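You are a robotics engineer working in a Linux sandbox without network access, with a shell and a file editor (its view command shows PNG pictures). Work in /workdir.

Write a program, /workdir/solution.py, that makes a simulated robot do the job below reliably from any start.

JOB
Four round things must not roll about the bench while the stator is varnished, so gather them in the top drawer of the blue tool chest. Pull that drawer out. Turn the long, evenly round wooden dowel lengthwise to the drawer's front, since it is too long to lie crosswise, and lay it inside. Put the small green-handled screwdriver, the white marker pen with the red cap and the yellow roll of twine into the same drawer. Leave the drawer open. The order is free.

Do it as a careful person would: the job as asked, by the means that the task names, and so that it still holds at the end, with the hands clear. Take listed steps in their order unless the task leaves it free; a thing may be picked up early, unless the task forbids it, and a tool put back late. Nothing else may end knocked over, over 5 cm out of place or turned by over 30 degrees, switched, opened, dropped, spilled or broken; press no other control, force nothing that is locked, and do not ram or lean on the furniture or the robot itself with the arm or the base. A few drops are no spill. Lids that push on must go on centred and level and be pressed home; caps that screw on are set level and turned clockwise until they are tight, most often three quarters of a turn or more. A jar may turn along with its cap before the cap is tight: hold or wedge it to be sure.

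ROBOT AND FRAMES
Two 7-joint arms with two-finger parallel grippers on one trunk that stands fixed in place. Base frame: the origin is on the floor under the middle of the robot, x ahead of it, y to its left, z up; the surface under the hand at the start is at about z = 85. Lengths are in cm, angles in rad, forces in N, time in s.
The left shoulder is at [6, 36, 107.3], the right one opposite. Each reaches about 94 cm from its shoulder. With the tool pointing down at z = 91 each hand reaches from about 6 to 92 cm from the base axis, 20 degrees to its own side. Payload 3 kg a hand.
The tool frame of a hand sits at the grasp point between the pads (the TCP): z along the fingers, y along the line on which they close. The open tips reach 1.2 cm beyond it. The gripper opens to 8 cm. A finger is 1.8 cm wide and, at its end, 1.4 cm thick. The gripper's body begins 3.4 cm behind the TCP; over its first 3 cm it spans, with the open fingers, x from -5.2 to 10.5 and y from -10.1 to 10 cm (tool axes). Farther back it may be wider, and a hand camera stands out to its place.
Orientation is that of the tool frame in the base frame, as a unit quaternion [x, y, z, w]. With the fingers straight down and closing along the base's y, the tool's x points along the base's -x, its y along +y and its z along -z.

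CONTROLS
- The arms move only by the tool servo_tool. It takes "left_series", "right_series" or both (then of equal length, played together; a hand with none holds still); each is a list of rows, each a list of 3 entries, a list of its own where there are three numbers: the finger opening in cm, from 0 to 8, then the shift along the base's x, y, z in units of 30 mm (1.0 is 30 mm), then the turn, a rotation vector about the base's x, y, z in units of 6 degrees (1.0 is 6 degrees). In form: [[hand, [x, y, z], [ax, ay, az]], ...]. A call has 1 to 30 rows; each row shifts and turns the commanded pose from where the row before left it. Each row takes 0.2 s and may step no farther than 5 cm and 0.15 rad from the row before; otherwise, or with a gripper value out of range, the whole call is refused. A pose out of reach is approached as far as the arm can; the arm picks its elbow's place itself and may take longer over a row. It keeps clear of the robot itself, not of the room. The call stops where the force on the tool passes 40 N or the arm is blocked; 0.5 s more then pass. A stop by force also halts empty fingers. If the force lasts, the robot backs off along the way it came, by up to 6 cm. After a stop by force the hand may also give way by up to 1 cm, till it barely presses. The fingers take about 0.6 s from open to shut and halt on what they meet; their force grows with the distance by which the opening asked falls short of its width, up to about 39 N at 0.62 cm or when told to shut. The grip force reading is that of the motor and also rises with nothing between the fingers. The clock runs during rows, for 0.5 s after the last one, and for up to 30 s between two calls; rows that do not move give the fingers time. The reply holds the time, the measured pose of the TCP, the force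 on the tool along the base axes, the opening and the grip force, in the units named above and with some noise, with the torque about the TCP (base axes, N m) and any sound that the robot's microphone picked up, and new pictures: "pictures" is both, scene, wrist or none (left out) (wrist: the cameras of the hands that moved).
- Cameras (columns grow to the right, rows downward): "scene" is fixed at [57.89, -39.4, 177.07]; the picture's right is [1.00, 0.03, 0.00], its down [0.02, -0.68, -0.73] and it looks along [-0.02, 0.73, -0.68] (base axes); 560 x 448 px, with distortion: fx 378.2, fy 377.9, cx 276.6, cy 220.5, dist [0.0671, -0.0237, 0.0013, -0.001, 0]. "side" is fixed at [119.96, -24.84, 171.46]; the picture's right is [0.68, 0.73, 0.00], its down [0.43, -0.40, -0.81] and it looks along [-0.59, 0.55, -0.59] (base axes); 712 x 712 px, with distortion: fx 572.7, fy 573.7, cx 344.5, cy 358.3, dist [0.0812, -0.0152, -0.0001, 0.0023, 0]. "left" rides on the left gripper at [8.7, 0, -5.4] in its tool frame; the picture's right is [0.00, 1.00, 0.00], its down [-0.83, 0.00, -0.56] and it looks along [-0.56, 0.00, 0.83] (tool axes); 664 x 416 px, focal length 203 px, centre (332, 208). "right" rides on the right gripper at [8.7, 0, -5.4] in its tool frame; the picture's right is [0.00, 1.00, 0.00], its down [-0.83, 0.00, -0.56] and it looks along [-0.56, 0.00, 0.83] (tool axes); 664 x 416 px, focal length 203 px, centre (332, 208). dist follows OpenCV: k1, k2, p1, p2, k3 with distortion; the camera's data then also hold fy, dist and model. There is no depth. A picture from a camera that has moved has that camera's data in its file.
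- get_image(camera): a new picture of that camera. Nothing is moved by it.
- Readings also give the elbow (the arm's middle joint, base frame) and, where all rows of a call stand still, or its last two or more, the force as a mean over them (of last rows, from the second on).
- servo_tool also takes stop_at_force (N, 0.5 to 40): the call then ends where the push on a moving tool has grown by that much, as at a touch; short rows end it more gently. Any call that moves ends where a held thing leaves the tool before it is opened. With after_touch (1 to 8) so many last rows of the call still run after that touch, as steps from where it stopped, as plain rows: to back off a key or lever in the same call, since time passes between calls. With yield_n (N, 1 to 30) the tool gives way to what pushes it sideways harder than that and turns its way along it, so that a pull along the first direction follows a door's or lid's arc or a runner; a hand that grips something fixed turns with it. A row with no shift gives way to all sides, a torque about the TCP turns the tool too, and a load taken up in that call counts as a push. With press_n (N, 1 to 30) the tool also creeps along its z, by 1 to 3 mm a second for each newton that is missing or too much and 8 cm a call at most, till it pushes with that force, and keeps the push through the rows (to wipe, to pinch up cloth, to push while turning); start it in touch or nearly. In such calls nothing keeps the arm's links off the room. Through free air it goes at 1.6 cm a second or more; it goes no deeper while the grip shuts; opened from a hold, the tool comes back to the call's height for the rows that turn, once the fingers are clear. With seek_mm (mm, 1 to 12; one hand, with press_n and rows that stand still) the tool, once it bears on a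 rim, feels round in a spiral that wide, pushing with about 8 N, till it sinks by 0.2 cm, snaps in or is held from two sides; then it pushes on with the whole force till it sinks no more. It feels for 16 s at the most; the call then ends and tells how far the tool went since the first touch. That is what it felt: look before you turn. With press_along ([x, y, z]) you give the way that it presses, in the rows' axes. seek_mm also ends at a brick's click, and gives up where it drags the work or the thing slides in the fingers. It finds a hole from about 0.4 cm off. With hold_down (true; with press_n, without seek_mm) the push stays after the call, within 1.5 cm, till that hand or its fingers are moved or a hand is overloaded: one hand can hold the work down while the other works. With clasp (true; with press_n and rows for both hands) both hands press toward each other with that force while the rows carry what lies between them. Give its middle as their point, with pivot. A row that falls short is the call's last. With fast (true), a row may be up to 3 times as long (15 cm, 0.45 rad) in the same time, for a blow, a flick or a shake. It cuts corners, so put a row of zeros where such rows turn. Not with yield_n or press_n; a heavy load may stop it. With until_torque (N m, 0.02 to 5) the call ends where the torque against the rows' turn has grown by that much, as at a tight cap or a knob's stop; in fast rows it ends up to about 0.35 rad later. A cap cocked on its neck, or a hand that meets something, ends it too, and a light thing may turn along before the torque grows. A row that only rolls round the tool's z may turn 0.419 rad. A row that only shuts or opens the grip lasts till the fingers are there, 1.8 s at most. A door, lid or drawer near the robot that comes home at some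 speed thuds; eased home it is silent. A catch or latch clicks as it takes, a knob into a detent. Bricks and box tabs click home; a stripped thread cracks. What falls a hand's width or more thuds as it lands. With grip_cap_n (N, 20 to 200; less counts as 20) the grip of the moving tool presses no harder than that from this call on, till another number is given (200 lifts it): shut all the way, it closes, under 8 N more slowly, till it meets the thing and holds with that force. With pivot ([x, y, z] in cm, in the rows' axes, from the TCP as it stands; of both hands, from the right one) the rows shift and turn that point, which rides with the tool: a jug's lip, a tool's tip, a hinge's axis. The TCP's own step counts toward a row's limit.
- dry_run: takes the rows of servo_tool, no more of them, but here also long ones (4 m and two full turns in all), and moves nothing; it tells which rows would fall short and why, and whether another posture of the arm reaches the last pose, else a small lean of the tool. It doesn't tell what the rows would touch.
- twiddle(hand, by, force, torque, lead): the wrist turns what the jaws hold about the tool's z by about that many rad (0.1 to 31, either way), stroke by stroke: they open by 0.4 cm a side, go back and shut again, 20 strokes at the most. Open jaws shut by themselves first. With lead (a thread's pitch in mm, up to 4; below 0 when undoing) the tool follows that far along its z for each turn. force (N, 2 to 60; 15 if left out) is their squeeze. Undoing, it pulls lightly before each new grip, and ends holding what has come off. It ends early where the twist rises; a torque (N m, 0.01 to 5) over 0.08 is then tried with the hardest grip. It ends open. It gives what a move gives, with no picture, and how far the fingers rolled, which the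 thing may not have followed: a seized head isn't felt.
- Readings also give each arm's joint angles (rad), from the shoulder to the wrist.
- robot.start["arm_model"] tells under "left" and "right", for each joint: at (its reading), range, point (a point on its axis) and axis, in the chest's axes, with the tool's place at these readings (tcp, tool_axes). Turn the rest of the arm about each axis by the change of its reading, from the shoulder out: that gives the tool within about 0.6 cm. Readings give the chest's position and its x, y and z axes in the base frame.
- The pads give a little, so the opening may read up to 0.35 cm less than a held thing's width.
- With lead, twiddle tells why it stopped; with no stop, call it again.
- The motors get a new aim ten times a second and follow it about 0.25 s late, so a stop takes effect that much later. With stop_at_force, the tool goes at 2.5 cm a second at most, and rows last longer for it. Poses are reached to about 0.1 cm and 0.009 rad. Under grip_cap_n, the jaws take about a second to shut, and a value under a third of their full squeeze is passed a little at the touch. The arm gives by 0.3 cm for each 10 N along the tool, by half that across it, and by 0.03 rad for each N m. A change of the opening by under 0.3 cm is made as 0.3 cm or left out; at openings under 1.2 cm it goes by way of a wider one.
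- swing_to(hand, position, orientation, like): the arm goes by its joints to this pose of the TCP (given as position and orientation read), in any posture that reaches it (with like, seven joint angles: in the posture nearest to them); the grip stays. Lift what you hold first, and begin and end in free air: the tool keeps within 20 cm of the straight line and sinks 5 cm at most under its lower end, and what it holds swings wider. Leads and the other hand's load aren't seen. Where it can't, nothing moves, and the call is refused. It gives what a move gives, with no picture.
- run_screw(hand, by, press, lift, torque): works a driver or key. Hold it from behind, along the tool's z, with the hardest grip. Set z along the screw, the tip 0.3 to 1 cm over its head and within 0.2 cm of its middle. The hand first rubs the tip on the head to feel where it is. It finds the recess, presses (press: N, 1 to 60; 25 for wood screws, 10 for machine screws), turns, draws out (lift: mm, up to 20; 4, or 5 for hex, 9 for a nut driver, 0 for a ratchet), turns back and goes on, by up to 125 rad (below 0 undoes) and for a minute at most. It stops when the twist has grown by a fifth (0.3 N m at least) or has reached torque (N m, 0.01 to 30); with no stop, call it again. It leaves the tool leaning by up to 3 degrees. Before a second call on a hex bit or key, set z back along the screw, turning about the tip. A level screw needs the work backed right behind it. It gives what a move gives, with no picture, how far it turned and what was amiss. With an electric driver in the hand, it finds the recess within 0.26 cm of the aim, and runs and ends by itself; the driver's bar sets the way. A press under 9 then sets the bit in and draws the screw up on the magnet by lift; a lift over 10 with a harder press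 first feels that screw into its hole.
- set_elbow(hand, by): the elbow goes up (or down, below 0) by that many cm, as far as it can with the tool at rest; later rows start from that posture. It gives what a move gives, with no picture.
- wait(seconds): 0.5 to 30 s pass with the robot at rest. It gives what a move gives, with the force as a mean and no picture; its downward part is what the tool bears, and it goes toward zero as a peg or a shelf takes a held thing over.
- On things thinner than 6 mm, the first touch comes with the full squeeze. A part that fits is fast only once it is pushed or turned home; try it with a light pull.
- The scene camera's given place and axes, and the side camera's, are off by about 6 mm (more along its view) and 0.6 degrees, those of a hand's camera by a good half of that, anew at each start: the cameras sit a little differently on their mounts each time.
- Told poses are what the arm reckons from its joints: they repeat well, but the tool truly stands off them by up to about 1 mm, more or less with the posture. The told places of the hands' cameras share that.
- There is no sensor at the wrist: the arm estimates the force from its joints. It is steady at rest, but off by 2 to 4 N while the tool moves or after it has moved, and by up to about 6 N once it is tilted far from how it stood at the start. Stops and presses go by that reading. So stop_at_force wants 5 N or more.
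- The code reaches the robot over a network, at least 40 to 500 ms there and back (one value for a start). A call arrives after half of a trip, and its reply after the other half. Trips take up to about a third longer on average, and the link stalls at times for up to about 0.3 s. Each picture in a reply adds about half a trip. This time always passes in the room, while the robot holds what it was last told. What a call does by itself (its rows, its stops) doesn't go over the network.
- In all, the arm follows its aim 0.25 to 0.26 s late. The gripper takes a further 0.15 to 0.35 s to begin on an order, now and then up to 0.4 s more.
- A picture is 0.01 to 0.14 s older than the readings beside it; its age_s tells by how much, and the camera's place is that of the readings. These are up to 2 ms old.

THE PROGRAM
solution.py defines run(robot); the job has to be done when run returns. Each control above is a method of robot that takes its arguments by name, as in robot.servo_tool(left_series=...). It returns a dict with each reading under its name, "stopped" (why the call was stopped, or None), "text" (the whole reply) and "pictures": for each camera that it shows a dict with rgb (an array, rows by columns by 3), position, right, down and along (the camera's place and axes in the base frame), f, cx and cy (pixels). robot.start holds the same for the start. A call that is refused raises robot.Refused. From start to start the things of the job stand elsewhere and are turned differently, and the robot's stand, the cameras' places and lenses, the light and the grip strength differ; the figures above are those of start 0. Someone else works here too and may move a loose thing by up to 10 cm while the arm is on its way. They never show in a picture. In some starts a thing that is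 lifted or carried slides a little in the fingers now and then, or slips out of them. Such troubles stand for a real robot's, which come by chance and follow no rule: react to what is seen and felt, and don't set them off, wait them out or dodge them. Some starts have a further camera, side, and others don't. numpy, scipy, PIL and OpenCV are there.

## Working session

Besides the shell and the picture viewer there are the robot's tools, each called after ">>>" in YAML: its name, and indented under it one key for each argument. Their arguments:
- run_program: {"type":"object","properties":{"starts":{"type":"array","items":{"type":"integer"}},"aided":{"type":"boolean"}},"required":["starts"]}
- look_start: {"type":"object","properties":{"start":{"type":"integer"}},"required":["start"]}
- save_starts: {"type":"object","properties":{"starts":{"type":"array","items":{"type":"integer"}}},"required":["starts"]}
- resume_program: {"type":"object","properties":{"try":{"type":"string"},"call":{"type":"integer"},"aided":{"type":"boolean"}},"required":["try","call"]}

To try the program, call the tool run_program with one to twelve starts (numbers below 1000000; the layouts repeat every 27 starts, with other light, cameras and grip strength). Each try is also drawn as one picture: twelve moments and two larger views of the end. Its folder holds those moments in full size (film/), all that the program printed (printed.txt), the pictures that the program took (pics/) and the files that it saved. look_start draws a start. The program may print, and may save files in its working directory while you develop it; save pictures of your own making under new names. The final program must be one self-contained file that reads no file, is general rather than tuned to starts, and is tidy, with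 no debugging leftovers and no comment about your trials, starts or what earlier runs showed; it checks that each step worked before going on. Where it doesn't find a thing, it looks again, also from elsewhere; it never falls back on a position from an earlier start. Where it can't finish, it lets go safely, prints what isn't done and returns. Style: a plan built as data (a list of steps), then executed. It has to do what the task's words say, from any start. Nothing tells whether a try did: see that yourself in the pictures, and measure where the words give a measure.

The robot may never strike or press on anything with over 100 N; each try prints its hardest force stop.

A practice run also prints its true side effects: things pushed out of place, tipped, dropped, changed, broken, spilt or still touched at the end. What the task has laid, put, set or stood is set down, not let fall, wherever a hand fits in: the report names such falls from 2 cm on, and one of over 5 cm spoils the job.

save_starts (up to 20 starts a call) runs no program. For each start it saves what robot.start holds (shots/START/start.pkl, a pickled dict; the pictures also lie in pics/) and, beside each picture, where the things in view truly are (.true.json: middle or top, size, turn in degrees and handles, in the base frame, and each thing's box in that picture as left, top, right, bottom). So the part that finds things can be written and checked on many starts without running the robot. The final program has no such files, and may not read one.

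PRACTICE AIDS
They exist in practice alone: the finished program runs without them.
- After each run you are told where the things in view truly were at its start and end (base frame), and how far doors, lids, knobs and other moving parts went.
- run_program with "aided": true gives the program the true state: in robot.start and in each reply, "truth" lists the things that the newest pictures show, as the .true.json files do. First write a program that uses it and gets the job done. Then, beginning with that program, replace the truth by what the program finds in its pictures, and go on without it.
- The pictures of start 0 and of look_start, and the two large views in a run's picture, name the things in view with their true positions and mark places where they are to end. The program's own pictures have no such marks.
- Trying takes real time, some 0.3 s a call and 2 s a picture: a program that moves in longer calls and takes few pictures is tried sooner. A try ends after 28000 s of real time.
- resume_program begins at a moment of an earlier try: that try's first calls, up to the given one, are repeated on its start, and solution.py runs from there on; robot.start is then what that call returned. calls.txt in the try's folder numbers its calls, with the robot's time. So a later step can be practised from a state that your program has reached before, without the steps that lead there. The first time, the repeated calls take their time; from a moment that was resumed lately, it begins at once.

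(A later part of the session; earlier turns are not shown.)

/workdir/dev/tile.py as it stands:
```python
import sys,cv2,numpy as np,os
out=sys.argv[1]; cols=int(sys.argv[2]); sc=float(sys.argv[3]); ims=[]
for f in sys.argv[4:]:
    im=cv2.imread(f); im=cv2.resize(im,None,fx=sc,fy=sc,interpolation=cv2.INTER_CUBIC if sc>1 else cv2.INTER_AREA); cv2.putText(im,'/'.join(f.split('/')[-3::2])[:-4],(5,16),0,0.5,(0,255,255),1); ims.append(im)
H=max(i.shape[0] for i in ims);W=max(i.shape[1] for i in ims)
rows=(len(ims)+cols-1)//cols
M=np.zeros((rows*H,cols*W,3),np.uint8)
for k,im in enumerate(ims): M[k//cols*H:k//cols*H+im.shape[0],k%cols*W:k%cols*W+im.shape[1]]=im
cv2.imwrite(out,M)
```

View /workdir/view/a.png

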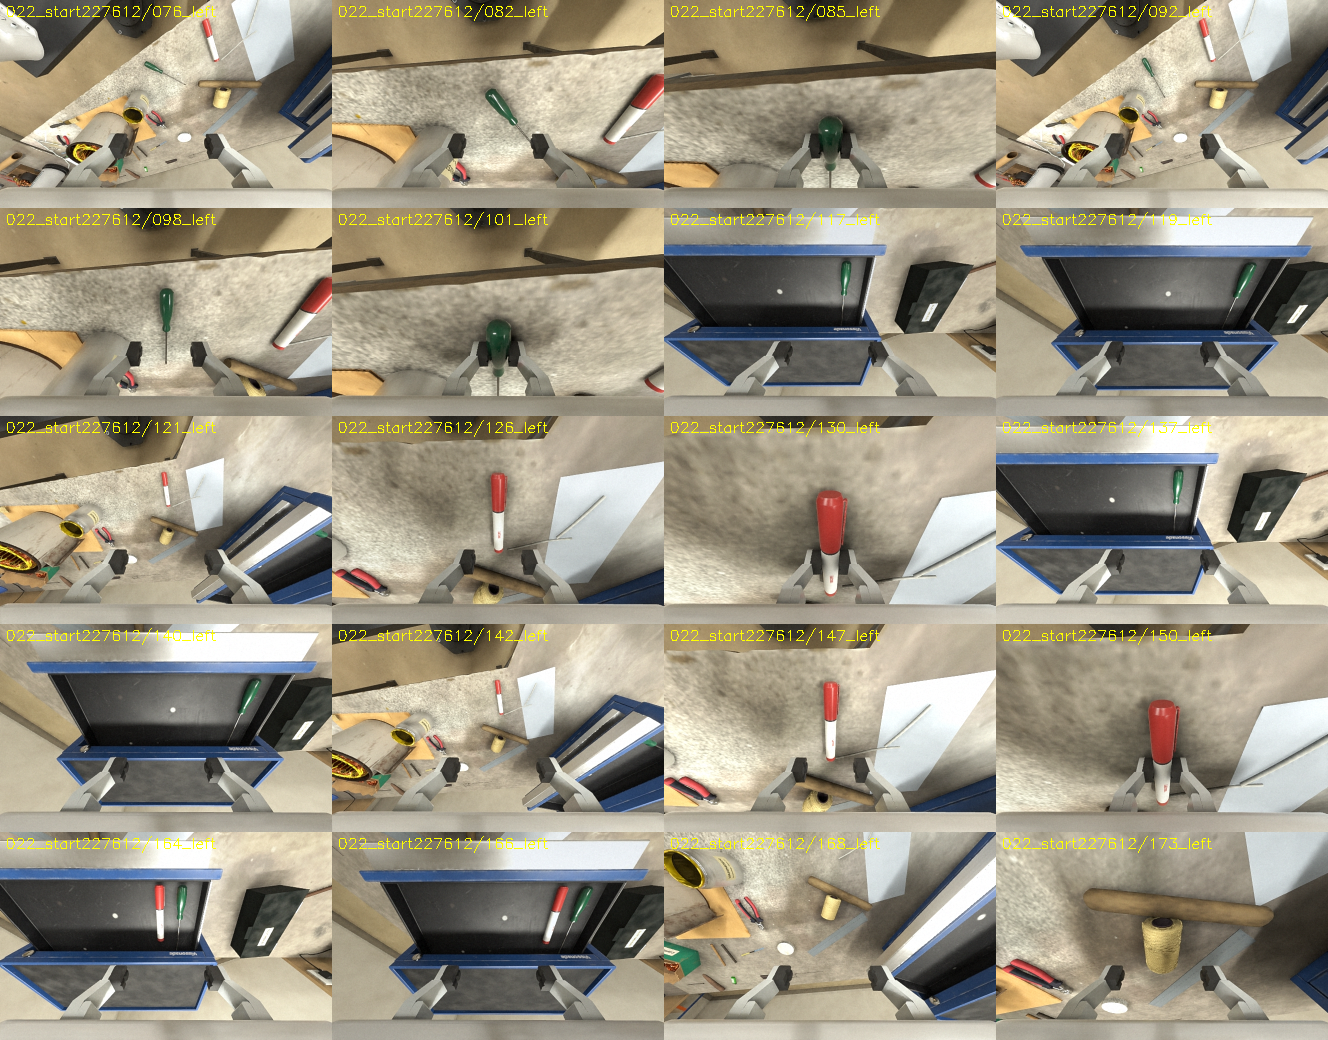

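>>> run_program:
  starts: [355546,165753,758033,66247,329554,937914,590838,854994,757380]

```text
start 355546: the program ran to its end; ended at 408 s after 162 calls; force stops 0; side effects: none; picture: runs/024_start355546/film.png
truly, at the start (base frame, cm): top tool chest drawer middle [79.9, 63.2, 108.0], slid to 0.0 (shut 0.0, open 17.5); wooden dowel middle [68.3, 26.5, 86.3], turned 58.0 degrees; small screwdriver middle [61.2, 4.1, 86.1], turned -151.0 degrees; marker pen middle [44.4, 18.0, 85.9], turned 134.0 degrees; lacing twine roll middle [71.9, 21.9, 87.7], turned -116.0 degrees
truly, at the end (base frame, cm): top tool chest drawer middle [70.8, 48.2, 108.0], slid to 17.5 (shut 0.0, open 17.5); wooden dowel middle [75.4, 46.2, 108.3], turned -31.0 degrees; top tool chest drawer inside top [73.7, 53.1, 107.0], turned -31.0 degrees; small screwdriver middle [60.4, 61.8, 108.0], turned 59.0 degrees; marker pen middle [63.4, 56.8, 107.9], turned -121.0 degrees; lacing twine roll middle [70.6, 55.7, 109.7], turned -31.0 degrees
truly, parts that move: top tool chest drawer slides from 0 (shut) to 175 (open) mm: 0 at the start, 0 to 175 on the way, 175 at the end; diagonal pliers handle turns from 0 (shut) to 32 (open) degrees: 0 at the start, 0 to 0 on the way, 0 at the end; second tool chest drawer slides from 0 (shut) to 175 (open) mm: 0 at the start, 0 to 0 on the way, 0 at the end; third tool chest drawer slides from 0 (shut) to 175 (open) mm: 0 at the start, 0 to 0 on the way, 0 at the end; bottom tool chest drawer slides from 0 (shut) to 175 (open) mm: 0 at the start, 0 to 0 on the way, 0 at the end; black steel box lid turns from 0 (shut) to 110 (open) degrees: -0 at the start, -0 to -0 on the way, -0 at the end

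start 165753: the program ran to its end; ended at 464 s after 161 calls; force stops 0; side effects: none; picture: runs/024_start165753/film.png
truly, at the start (base frame, cm): top tool chest drawer middle [74.9, 68.2, 108.0], slid to 0.0 (shut 0.0, open 17.5); wooden dowel middle [63.3, 31.5, 86.3], turned 58.0 degrees; small screwdriver middle [55.9, 2.7, 86.1], turned -179.0 degrees; marker pen middle [41.4, 26.7, 85.9], turned -136.0 degrees; lacing twine roll middle [66.9, 26.9, 87.7], turned -116.0 degrees; varnish tin middle [49.9, -4.4, 91.5], turned -90.0 degrees
truly, at the end (base frame, cm): top tool chest drawer middle [65.8, 53.3, 108.0], slid to 17.5 (shut 0.0, open 17.5); wooden dowel middle [71.4, 50.5, 108.3], turned -32.0 degrees; top tool chest drawer inside top [68.7, 58.1, 107.0], turned -31.0 degrees; small screwdriver middle [54.2, 66.9, 108.0], turned 59.0 degrees; marker pen middle [57.3, 62.4, 107.9], turned -121.0 degrees; lacing twine roll middle [64.7, 61.4, 109.7], turned -31.0 degrees
truly, parts that move: top tool chest drawer slides from 0 (shut) to 175 (open) mm: 0 at the start, 0 to 175 on the way, 175 at the end; second tool chest drawer slides from 0 (shut) to 175 (open) mm: 0 at the start, 0 to 0 on the way, 0 at the end; varnish brush bristles turns from -40 (shut) to 40 (open) degrees: 0.1 at the start, 0.1 to 0.1 on the way, 0.1 at the end; diagonal pliers handle turns from 0 (shut) to 32 (open) degrees: 0 at the start, 0 to 0 on the way, 0 at the end; third tool chest drawer slides from 0 (shut) to 175 (open) mm: 0 at the start, 0 to 0 on the way, 0 at the end; bottom tool chest drawer slides from 0 (shut) to 175 (open) mm: 0 at the start, 0 to 0 on the way, 0 at the end; black steel box lid turns from 0 (shut) to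 110 (open) degrees: -0 at the start, -0 to -0 on the way, -0 at the end

start 758033: the program ran to its end; ended at 421 s after 160 calls; force stops 0; side effects: none; picture: runs/024_start758033/film.png
truly, at the start (base frame, cm): top tool chest drawer middle [69.9, 73.2, 108.0], slid to 0.0 (shut 0.0, open 17.5); wooden dowel middle [58.3, 36.5, 86.3], turned 58.0 degrees; small screwdriver middle [39.3, 10.0, 86.1], turned 16.0 degrees; marker pen middle [36.7, 26.5, 85.9], turned 48.0 degrees; lacing twine roll middle [61.9, 31.9, 87.7], turned -116.0 degrees
truly, at the end (base frame, cm): top tool chest drawer middle [60.8, 58.3, 108.0], slid to 17.5 (shut 0.0, open 17.5); wooden dowel middle [66.3, 55.6, 108.3], turned -31.0 degrees; top tool chest drawer inside top [63.7, 63.1, 107.0], turned -31.0 degrees; small screwdriver middle [49.2, 72.1, 108.0], turned 60.0 degrees; marker pen middle [51.9, 67.6, 107.9], turned 59.0 degrees; lacing twine roll middle [59.1, 66.9, 109.7], turned -31.0 degrees
truly, parts that move: top tool chest drawer slides from 0 (shut) to 175 (open) mm: 0 at the start, 0 to 175 on the way, 175 at the end; second tool chest drawer slides from 0 (shut) to 175 (open) mm: 0 at the start, 0 to 0 on the way, 0 at the end; diagonal pliers handle turns from 0 (shut) to 32 (open) degrees: 0 at the start, 0 to 0 on the way, 0 at the end; varnish brush bristles turns from -40 (shut) to 40 (open) degrees: 0.1 at the start, 0.1 to 0.1 on the way, 0.1 at the end; third tool chest drawer slides from 0 (shut) to 175 (open) mm: 0 at the start, 0 to 0 on the way, 0 at the end; bottom tool chest drawer slides from 0 (shut) to 175 (open) mm: 0 at the start, 0 to 0 on the way, 0 at the end; black steel box lid turns from 0 (shut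) to 110 (open) degrees: -0 at the start, -0 to -0 on the way, -0 at the end

start 66247: the program ran to its end; ended at 444 s after 162 calls; force stops 0; side effects: none; picture: runs/024_start66247/film.png
truly, at the start (base frame, cm): top tool chest drawer middle [69.8, 68.2, 108.0], slid to 0.0 (shut 0.0, open 17.5); wooden dowel middle [58.2, 31.5, 86.3], turned 58.0 degrees; small screwdriver middle [45.3, 7.1, 86.1], turned -30.0 degrees; marker pen middle [33.7, 26.3, 85.9], turned 63.0 degrees; lacing twine roll middle [61.9, 26.9, 87.7], turned -116.0 degrees
truly, at the end (base frame, cm): top tool chest drawer middle [60.8, 53.3, 108.0], slid to 17.5 (shut 0.0, open 17.5); wooden dowel middle [66.6, 50.1, 108.3], turned -31.0 degrees; top tool chest drawer inside top [63.7, 58.1, 107.0], turned -31.0 degrees; small screwdriver middle [49.2, 66.5, 108.0], turned 59.0 degrees; marker pen middle [52.1, 62.9, 107.9], turned -122.0 degrees; lacing twine roll middle [59.1, 61.5, 109.7], turned -29.0 degrees
truly, parts that move: top tool chest drawer slides from 0 (shut) to 175 (open) mm: 0 at the start, 0 to 175 on the way, 175 at the end; second tool chest drawer slides from 0 (shut) to 175 (open) mm: 0 at the start, 0 to 0 on the way, 0 at the end; third tool chest drawer slides from 0 (shut) to 175 (open) mm: 0 at the start, 0 to 0 on the way, 0 at the end; diagonal pliers handle turns from 0 (shut) to 32 (open) degrees: 0 at the start, 0 to 0 on the way, 0 at the end; varnish brush bristles turns from -40 (shut) to 40 (open) degrees: 0.1 at the start, 0.1 to 0.1 on the way, 0.1 at the end; bottom tool chest drawer slides from 0 (shut) to 175 (open) mm: 0 at the start, 0 to 0 on the way, 0 at the end; black steel box lid turns from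 0 (shut) to 110 (open) degrees: -0 at the start, -0 to -0 on the way, -0 at the end

start 329554: the program ran to its end; ended at 412 s after 160 calls; force stops 0; side effects: none; picture: runs/024_start329554/film.png
truly, at the start (base frame, cm): top tool chest drawer middle [74.9, 68.2, 108.0], slid to 0.0 (shut 0.0, open 17.5); wooden dowel middle [63.3, 31.5, 86.3], turned 58.0 degrees; small screwdriver middle [63.3, 8.7, 86.1], turned 104.0 degrees; marker pen middle [37.8, 26.8, 85.9], turned -88.0 degrees; lacing twine roll middle [66.9, 26.9, 87.7], turned -116.0 degrees
truly, at the end (base frame, cm): top tool chest drawer middle [65.8, 53.2, 108.0], slid to 17.5 (shut 0.0, open 17.5); wooden dowel middle [71.4, 50.7, 108.3], turned -31.0 degrees; top tool chest drawer inside top [68.7, 58.1, 107.0], turned -31.0 degrees; small screwdriver middle [54.0, 67.3, 108.0], turned 60.0 degrees; marker pen middle [56.8, 62.7, 107.9], turned 59.0 degrees; lacing twine roll middle [64.1, 61.9, 109.7], turned -31.0 degrees
truly, parts that move: top tool chest drawer slides from 0 (shut) to 175 (open) mm: 0 at the start, 0 to 175 on the way, 175 at the end; second tool chest drawer slides from 0 (shut) to 175 (open) mm: 0 at the start, 0 to 0 on the way, 0 at the end; varnish brush bristles turns from -40 (shut) to 40 (open) degrees: 0.1 at the start, 0.1 to 0.1 on the way, 0.1 at the end; diagonal pliers handle turns from 0 (shut) to 32 (open) degrees: 0 at the start, 0 to 0 on the way, 0 at the end; third tool chest drawer slides from 0 (shut) to 175 (open) mm: 0 at the start, 0 to 0 on the way, 0 at the end; bottom tool chest drawer slides from 0 (shut) to 175 (open) mm: 0 at the start, 0 to 0 on the way, 0 at the end; black steel box lid turns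 from 0 (shut) to 110 (open) degrees: -0 at the start, -0 to -0 on the way, -0 at the end

start 937914: the program ran to its end; ended at 463 s after 182 calls; force stops 0; side effects: none; picture: runs/024_start937914/film.png
truly, at the start (base frame, cm): top tool chest drawer middle [74.9, 68.2, 108.0], slid to 0.0 (shut 0.0, open 17.5); wooden dowel middle [63.3, 31.5, 86.3], turned 58.0 degrees; small screwdriver middle [51.7, 10.0, 86.1], turned 60.0 degrees; marker pen middle [42.2, 28.1, 85.9], turned 36.0 degrees; lacing twine roll middle [66.9, 26.9, 87.7], turned -116.0 degrees
truly, at the end (base frame, cm): top tool chest drawer middle [65.8, 53.3, 108.0], slid to 17.5 (shut 0.0, open 17.5); wooden dowel middle [71.6, 50.7, 108.3], turned -31.0 degrees; top tool chest drawer inside top [68.7, 58.1, 107.0], turned -31.0 degrees; small screwdriver middle [54.4, 66.9, 108.0], turned 59.0 degrees; marker pen middle [57.3, 63.0, 107.9], turned -121.0 degrees; lacing twine roll middle [64.5, 61.8, 109.7], turned -31.0 degrees
truly, parts that move: top tool chest drawer slides from 0 (shut) to 175 (open) mm: 0 at the start, 0 to 175 on the way, 175 at the end; second tool chest drawer slides from 0 (shut) to 175 (open) mm: 0 at the start, 0 to 0 on the way, 0 at the end; varnish brush bristles turns from -40 (shut) to 40 (open) degrees: 0.1 at the start, 0.1 to 0.1 on the way, 0.1 at the end; diagonal pliers handle turns from 0 (shut) to 32 (open) degrees: 0 at the start, 0 to 0 on the way, 0 at the end; third tool chest drawer slides from 0 (shut) to 175 (open) mm: 0 at the start, 0 to 0 on the way, 0 at the end; bottom tool chest drawer slides from 0 (shut) to 175 (open) mm: 0 at the start, 0 to 0 on the way, 0 at the end; black steel box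 lid turns from 0 (shut) to 110 (open) degrees: -0 at the start, -0 to -0 on the way, -0 at the end

start 590838: the program ran to its end; ended at 658 s after 232 calls; force stops 0; side effects: none; picture: runs/024_start590838/film.png
truly, at the start (base frame, cm): top tool chest drawer middle [84.8, 58.2, 108.0], slid to 0.0 (shut 0.0, open 17.5); wooden dowel middle [73.2, 21.5, 86.3], turned 58.0 degrees; small screwdriver middle [47.5, -20.4, 86.1], turned 96.0 degrees; marker pen middle [52.2, 5.9, 85.9], turned -24.0 degrees; lacing twine roll middle [76.9, 16.9, 87.7], turned -116.0 degrees
truly, at the end (base frame, cm): top tool chest drawer middle [75.8, 43.3, 108.0], slid to 17.5 (shut 0.0, open 17.5); wooden dowel middle [78.7, 42.1, 108.3], turned -31.0 degrees; top tool chest drawer inside top [78.7, 48.1, 107.0], turned -31.0 degrees; small screwdriver middle [65.2, 56.7, 108.0], turned 59.0 degrees; marker pen middle [67.9, 52.3, 107.8], turned 59.0 degrees; lacing twine roll middle [75.2, 51.3, 109.7], turned -31.0 degrees
truly, parts that move: top tool chest drawer slides from 0 (shut) to 175 (open) mm: 0 at the start, 0 to 175 on the way, 175 at the end; second tool chest drawer slides from 0 (shut) to 175 (open) mm: 0 at the start, 0 to 0 on the way, 0 at the end; third tool chest drawer slides from 0 (shut) to 175 (open) mm: 0 at the start, 0 to 0 on the way, 0 at the end; bottom tool chest drawer slides from 0 (shut) to 175 (open) mm: 0 at the start, 0 to 0 on the way, 0 at the end; varnish brush bristles turns from -40 (shut) to 40 (open) degrees: 0.1 at the start, 0.1 to 0.1 on the way, 0.1 at the end; diagonal pliers handle turns from 0 (shut) to 32 (open) degrees: 0 at the start, 0 to 0 on the way, 0 at the end; black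 steel box lid turns from 0 (shut) to 110 (open) degrees: -0 at the start, -0 to -0 on the way, -0 at the end
Trouble: the left arm was stopped: stopped in row 8 (left hand): the held thing left the tool; the commanded pose is now the measured one

start 854994: the program ran to its end; ended at 387 s after 161 calls; force stops 0; side effects: none; picture: runs/024_start854994/film.png
truly, at the start (base frame, cm): top tool chest drawer middle [69.9, 68.2, 108.0], slid to 0.0 (shut 0.0, open 17.5); wooden dowel middle [58.3, 31.5, 86.3], turned 58.0 degrees; small screwdriver middle [53.6, 6.2, 86.1], turned -180.0 degrees; marker pen middle [36.6, 26.7, 85.9], turned 139.0 degrees; lacing twine roll middle [61.9, 26.9, 87.7], turned -116.0 degrees
truly, at the end (base frame, cm): top tool chest drawer middle [60.8, 53.3, 108.0], slid to 17.5 (shut 0.0, open 17.5); wooden dowel middle [67.1, 50.1, 108.3], turned -31.0 degrees; top tool chest drawer inside top [63.7, 58.1, 107.0], turned -31.0 degrees; small screwdriver middle [49.6, 66.5, 108.0], turned 59.0 degrees; marker pen middle [52.1, 62.4, 107.9], turned -121.0 degrees; lacing twine roll middle [59.6, 61.5, 109.7], turned -31.0 degrees
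truly, parts that move: top tool chest drawer slides from 0 (shut) to 175 (open) mm: 0 at the start, 0 to 175 on the way, 175 at the end; second tool chest drawer slides from 0 (shut) to 175 (open) mm: 0 at the start, 0 to 0 on the way, 0 at the end; third tool chest drawer slides from 0 (shut) to 175 (open) mm: 0 at the start, 0 to 0 on the way, 0 at the end; diagonal pliers handle turns from 0 (shut) to 32 (open) degrees: 0 at the start, 0 to 0 on the way, 0 at the end; varnish brush bristles turns from -40 (shut) to 40 (open) degrees: 0.1 at the start, 0.1 to 0.1 on the way, 0.1 at the end; bottom tool chest drawer slides from 0 (shut) to 175 (open) mm: 0 at the start, 0 to 0 on the way, 0 at the end; black steel box lid turns from 0 (shut) to 110 (open) degrees: -0 at the start, -0 to -0 on the way, -0 at the end

start 757380: the program ran to its end; ended at 387 s after 162 calls; force stops 0; side effects: none; picture: runs/024_start757380/film.png
truly, at the start (base frame, cm): top tool chest drawer middle [74.9, 73.2, 108.0], slid to 0.0 (shut 0.0, open 17.5); wooden dowel middle [63.3, 36.5, 86.3], turned 58.0 degrees; small screwdriver middle [40.0, 11.5, 86.1], turned -87.0 degrees; marker pen middle [42.8, 27.6, 85.9], turned 20.0 degrees; lacing twine roll middle [66.9, 31.9, 87.7], turned -116.0 degrees
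truly, at the end (base frame, cm): top tool chest drawer middle [65.8, 58.3, 108.0], slid to 17.5 (shut 0.0, open 17.5); wooden dowel middle [71.3, 55.4, 108.3], turned -31.0 degrees; top tool chest drawer inside top [68.7, 63.1, 107.0], turned -31.0 degrees; small screwdriver middle [54.7, 71.4, 108.0], turned 58.0 degrees; marker pen middle [57.1, 67.3, 107.9], turned -121.0 degrees; lacing twine roll middle [64.0, 66.8, 109.7], turned -31.0 degrees
truly, parts that move: top tool chest drawer slides from 0 (shut) to 175 (open) mm: 0 at the start, 0 to 175 on the way, 175 at the end; varnish brush bristles turns from -40 (shut) to 40 (open) degrees: 0.1 at the start, 0.1 to 0.1 on the way, 0.1 at the end; diagonal pliers handle turns from 0 (shut) to 32 (open) degrees: 0 at the start, 0 to 0 on the way, 0 at the end; second tool chest drawer slides from 0 (shut) to 175 (open) mm: 0 at the start, 0 to 0 on the way, 0 at the end; third tool chest drawer slides from 0 (shut) to 175 (open) mm: 0 at the start, 0 to 0 on the way, 0 at the end; bottom tool chest drawer slides from 0 (shut) to 175 (open) mm: 0 at the start, 0 to 0 on the way, 0 at the end; black steel box lid turns from 0 (shut) to 110 (open) degrees: -0 at the start, -0 to -0 on the way, -0 at the end
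```

```bash
cd /workdir/runs; grep -H . 02[1-4]_*/printed.txt; python - <<'E'
import glob,os
F=sorted(glob.glob('/workdir/runs/024_start590838/pics/*_left.png'))[1:]
print([os.path.basename(f)[:3] for f in F[17:]])
os.system('python /workdir/dev/tile.py /workdir/view/a.png 5 0.4 '+' '.join(F[18:48]))
fs=[sorted(glob.glob(d+'/pics/*_left.png'))[-1] for d in sorted(glob.glob('/workdir/runs/02[1-4]_*'))]
os.system('python /workdir/dev/tile.py /workdir/view/b.png 5 0.4 '+' '.join(fs))
E
```

```text
022_start227612/printed.txt:Trouble: the left arm was stopped: stopped in row 4 (left hand): the held thing left the tool; the commanded pose is now the measured one
024_start590838/printed.txt:Trouble: the left arm was stopped: stopped in row 8 (left hand): the held thing left the tool; the commanded pose is now the measured one
['073', '076', '082', '085', '103', '109', '112', '129', '131', '133', '138', '141', '149', '151', '153', '155', '158', '160', '162', '164', '166', '168', '170', '172', '174', '177', '179', '181', '183', '186', '190', '194', '208', '210', '212', '217', '220', '234', '236', '239', '245', '248', '263', '265', '267', '269']
```

View /workdir/view/a.png

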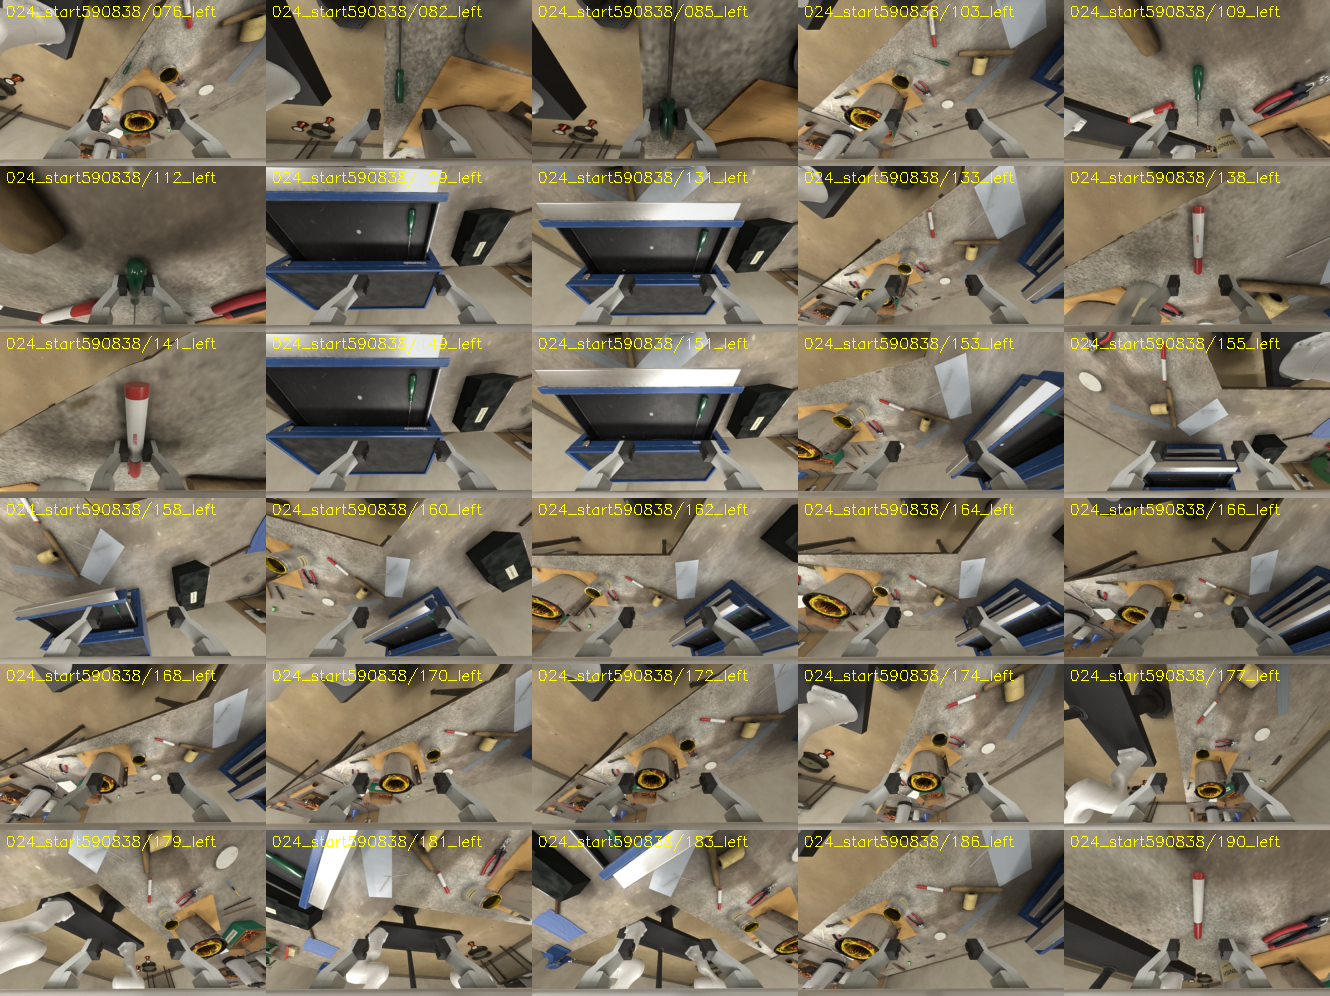

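View /workdir/view/b.png

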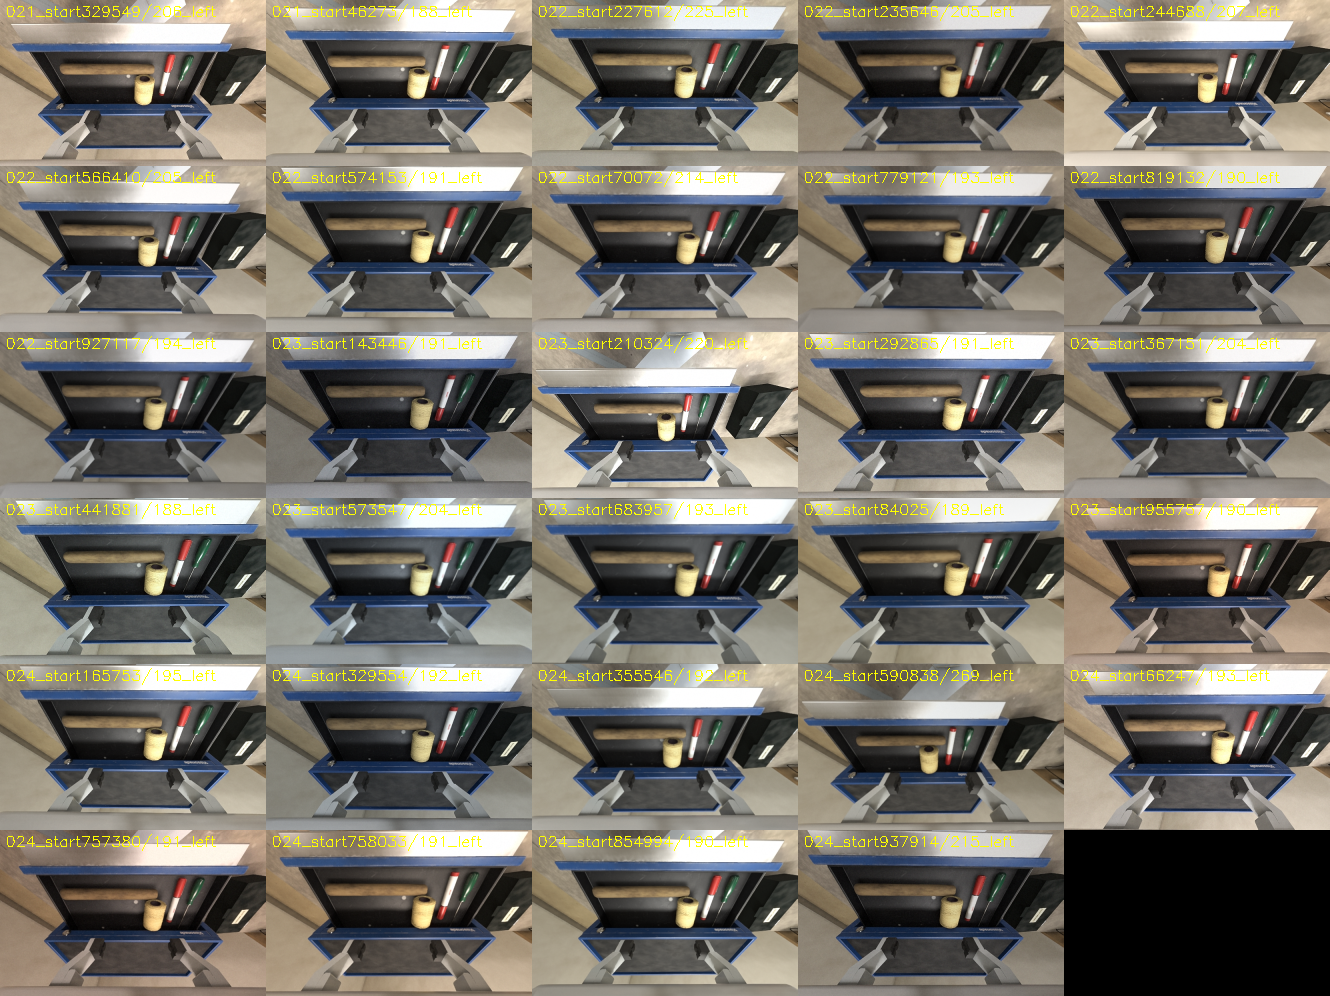

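```bash
cd /workdir; cmp solution.py dev/final_v3.py && cmp solution.py runs/024_start757380/solution.py && echo "final file = tested file"; grep -nEi "truth|open\(|pickle|imwrite|imread|debug|trial|TODO|start [0-9]|earlier run" solution.py; grep -n "print(" solution.py; grep -n "^import\|^from" solution.py; awk 'length>120' solution.py | wc -l
for r in 022_start227612 024_start590838; do echo $r; grep -B7 " wait" runs/$r/calls.txt | tr '\n' ';'; echo; done
```

```text
final file = tested file
1513:        print(f"Trouble: {trouble}")
1527:            print(f"Not done: {step.goal}")
6:import copy
7:import heapq
8:from dataclasses import dataclass, replace
9:from functools import lru_cache, partial
10:from itertools import product
11:from typing import Callable
13:import cv2
14:import numpy as np
15:from scipy import ndimage, optimize
16:from scipy.spatial.transform import Rotation
0
022_start227612
101 254.2 s servo_tool;102 254.4 s get_image;103 258.9 s servo_tool;104 261.1 s servo_tool;105 261.3 s get_image;106 263.0 s servo_tool;107 264.4 s servo_tool;108 266.1 s wait;
024_start590838
112 323.7 s servo_tool;113 325.8 s servo_tool;114 326.2 s get_image;115 328.1 s servo_tool;116 330.8 s servo_tool;117 332.8 s servo_tool;118 335.2 s servo_tool;119 337.1 s wait;
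```

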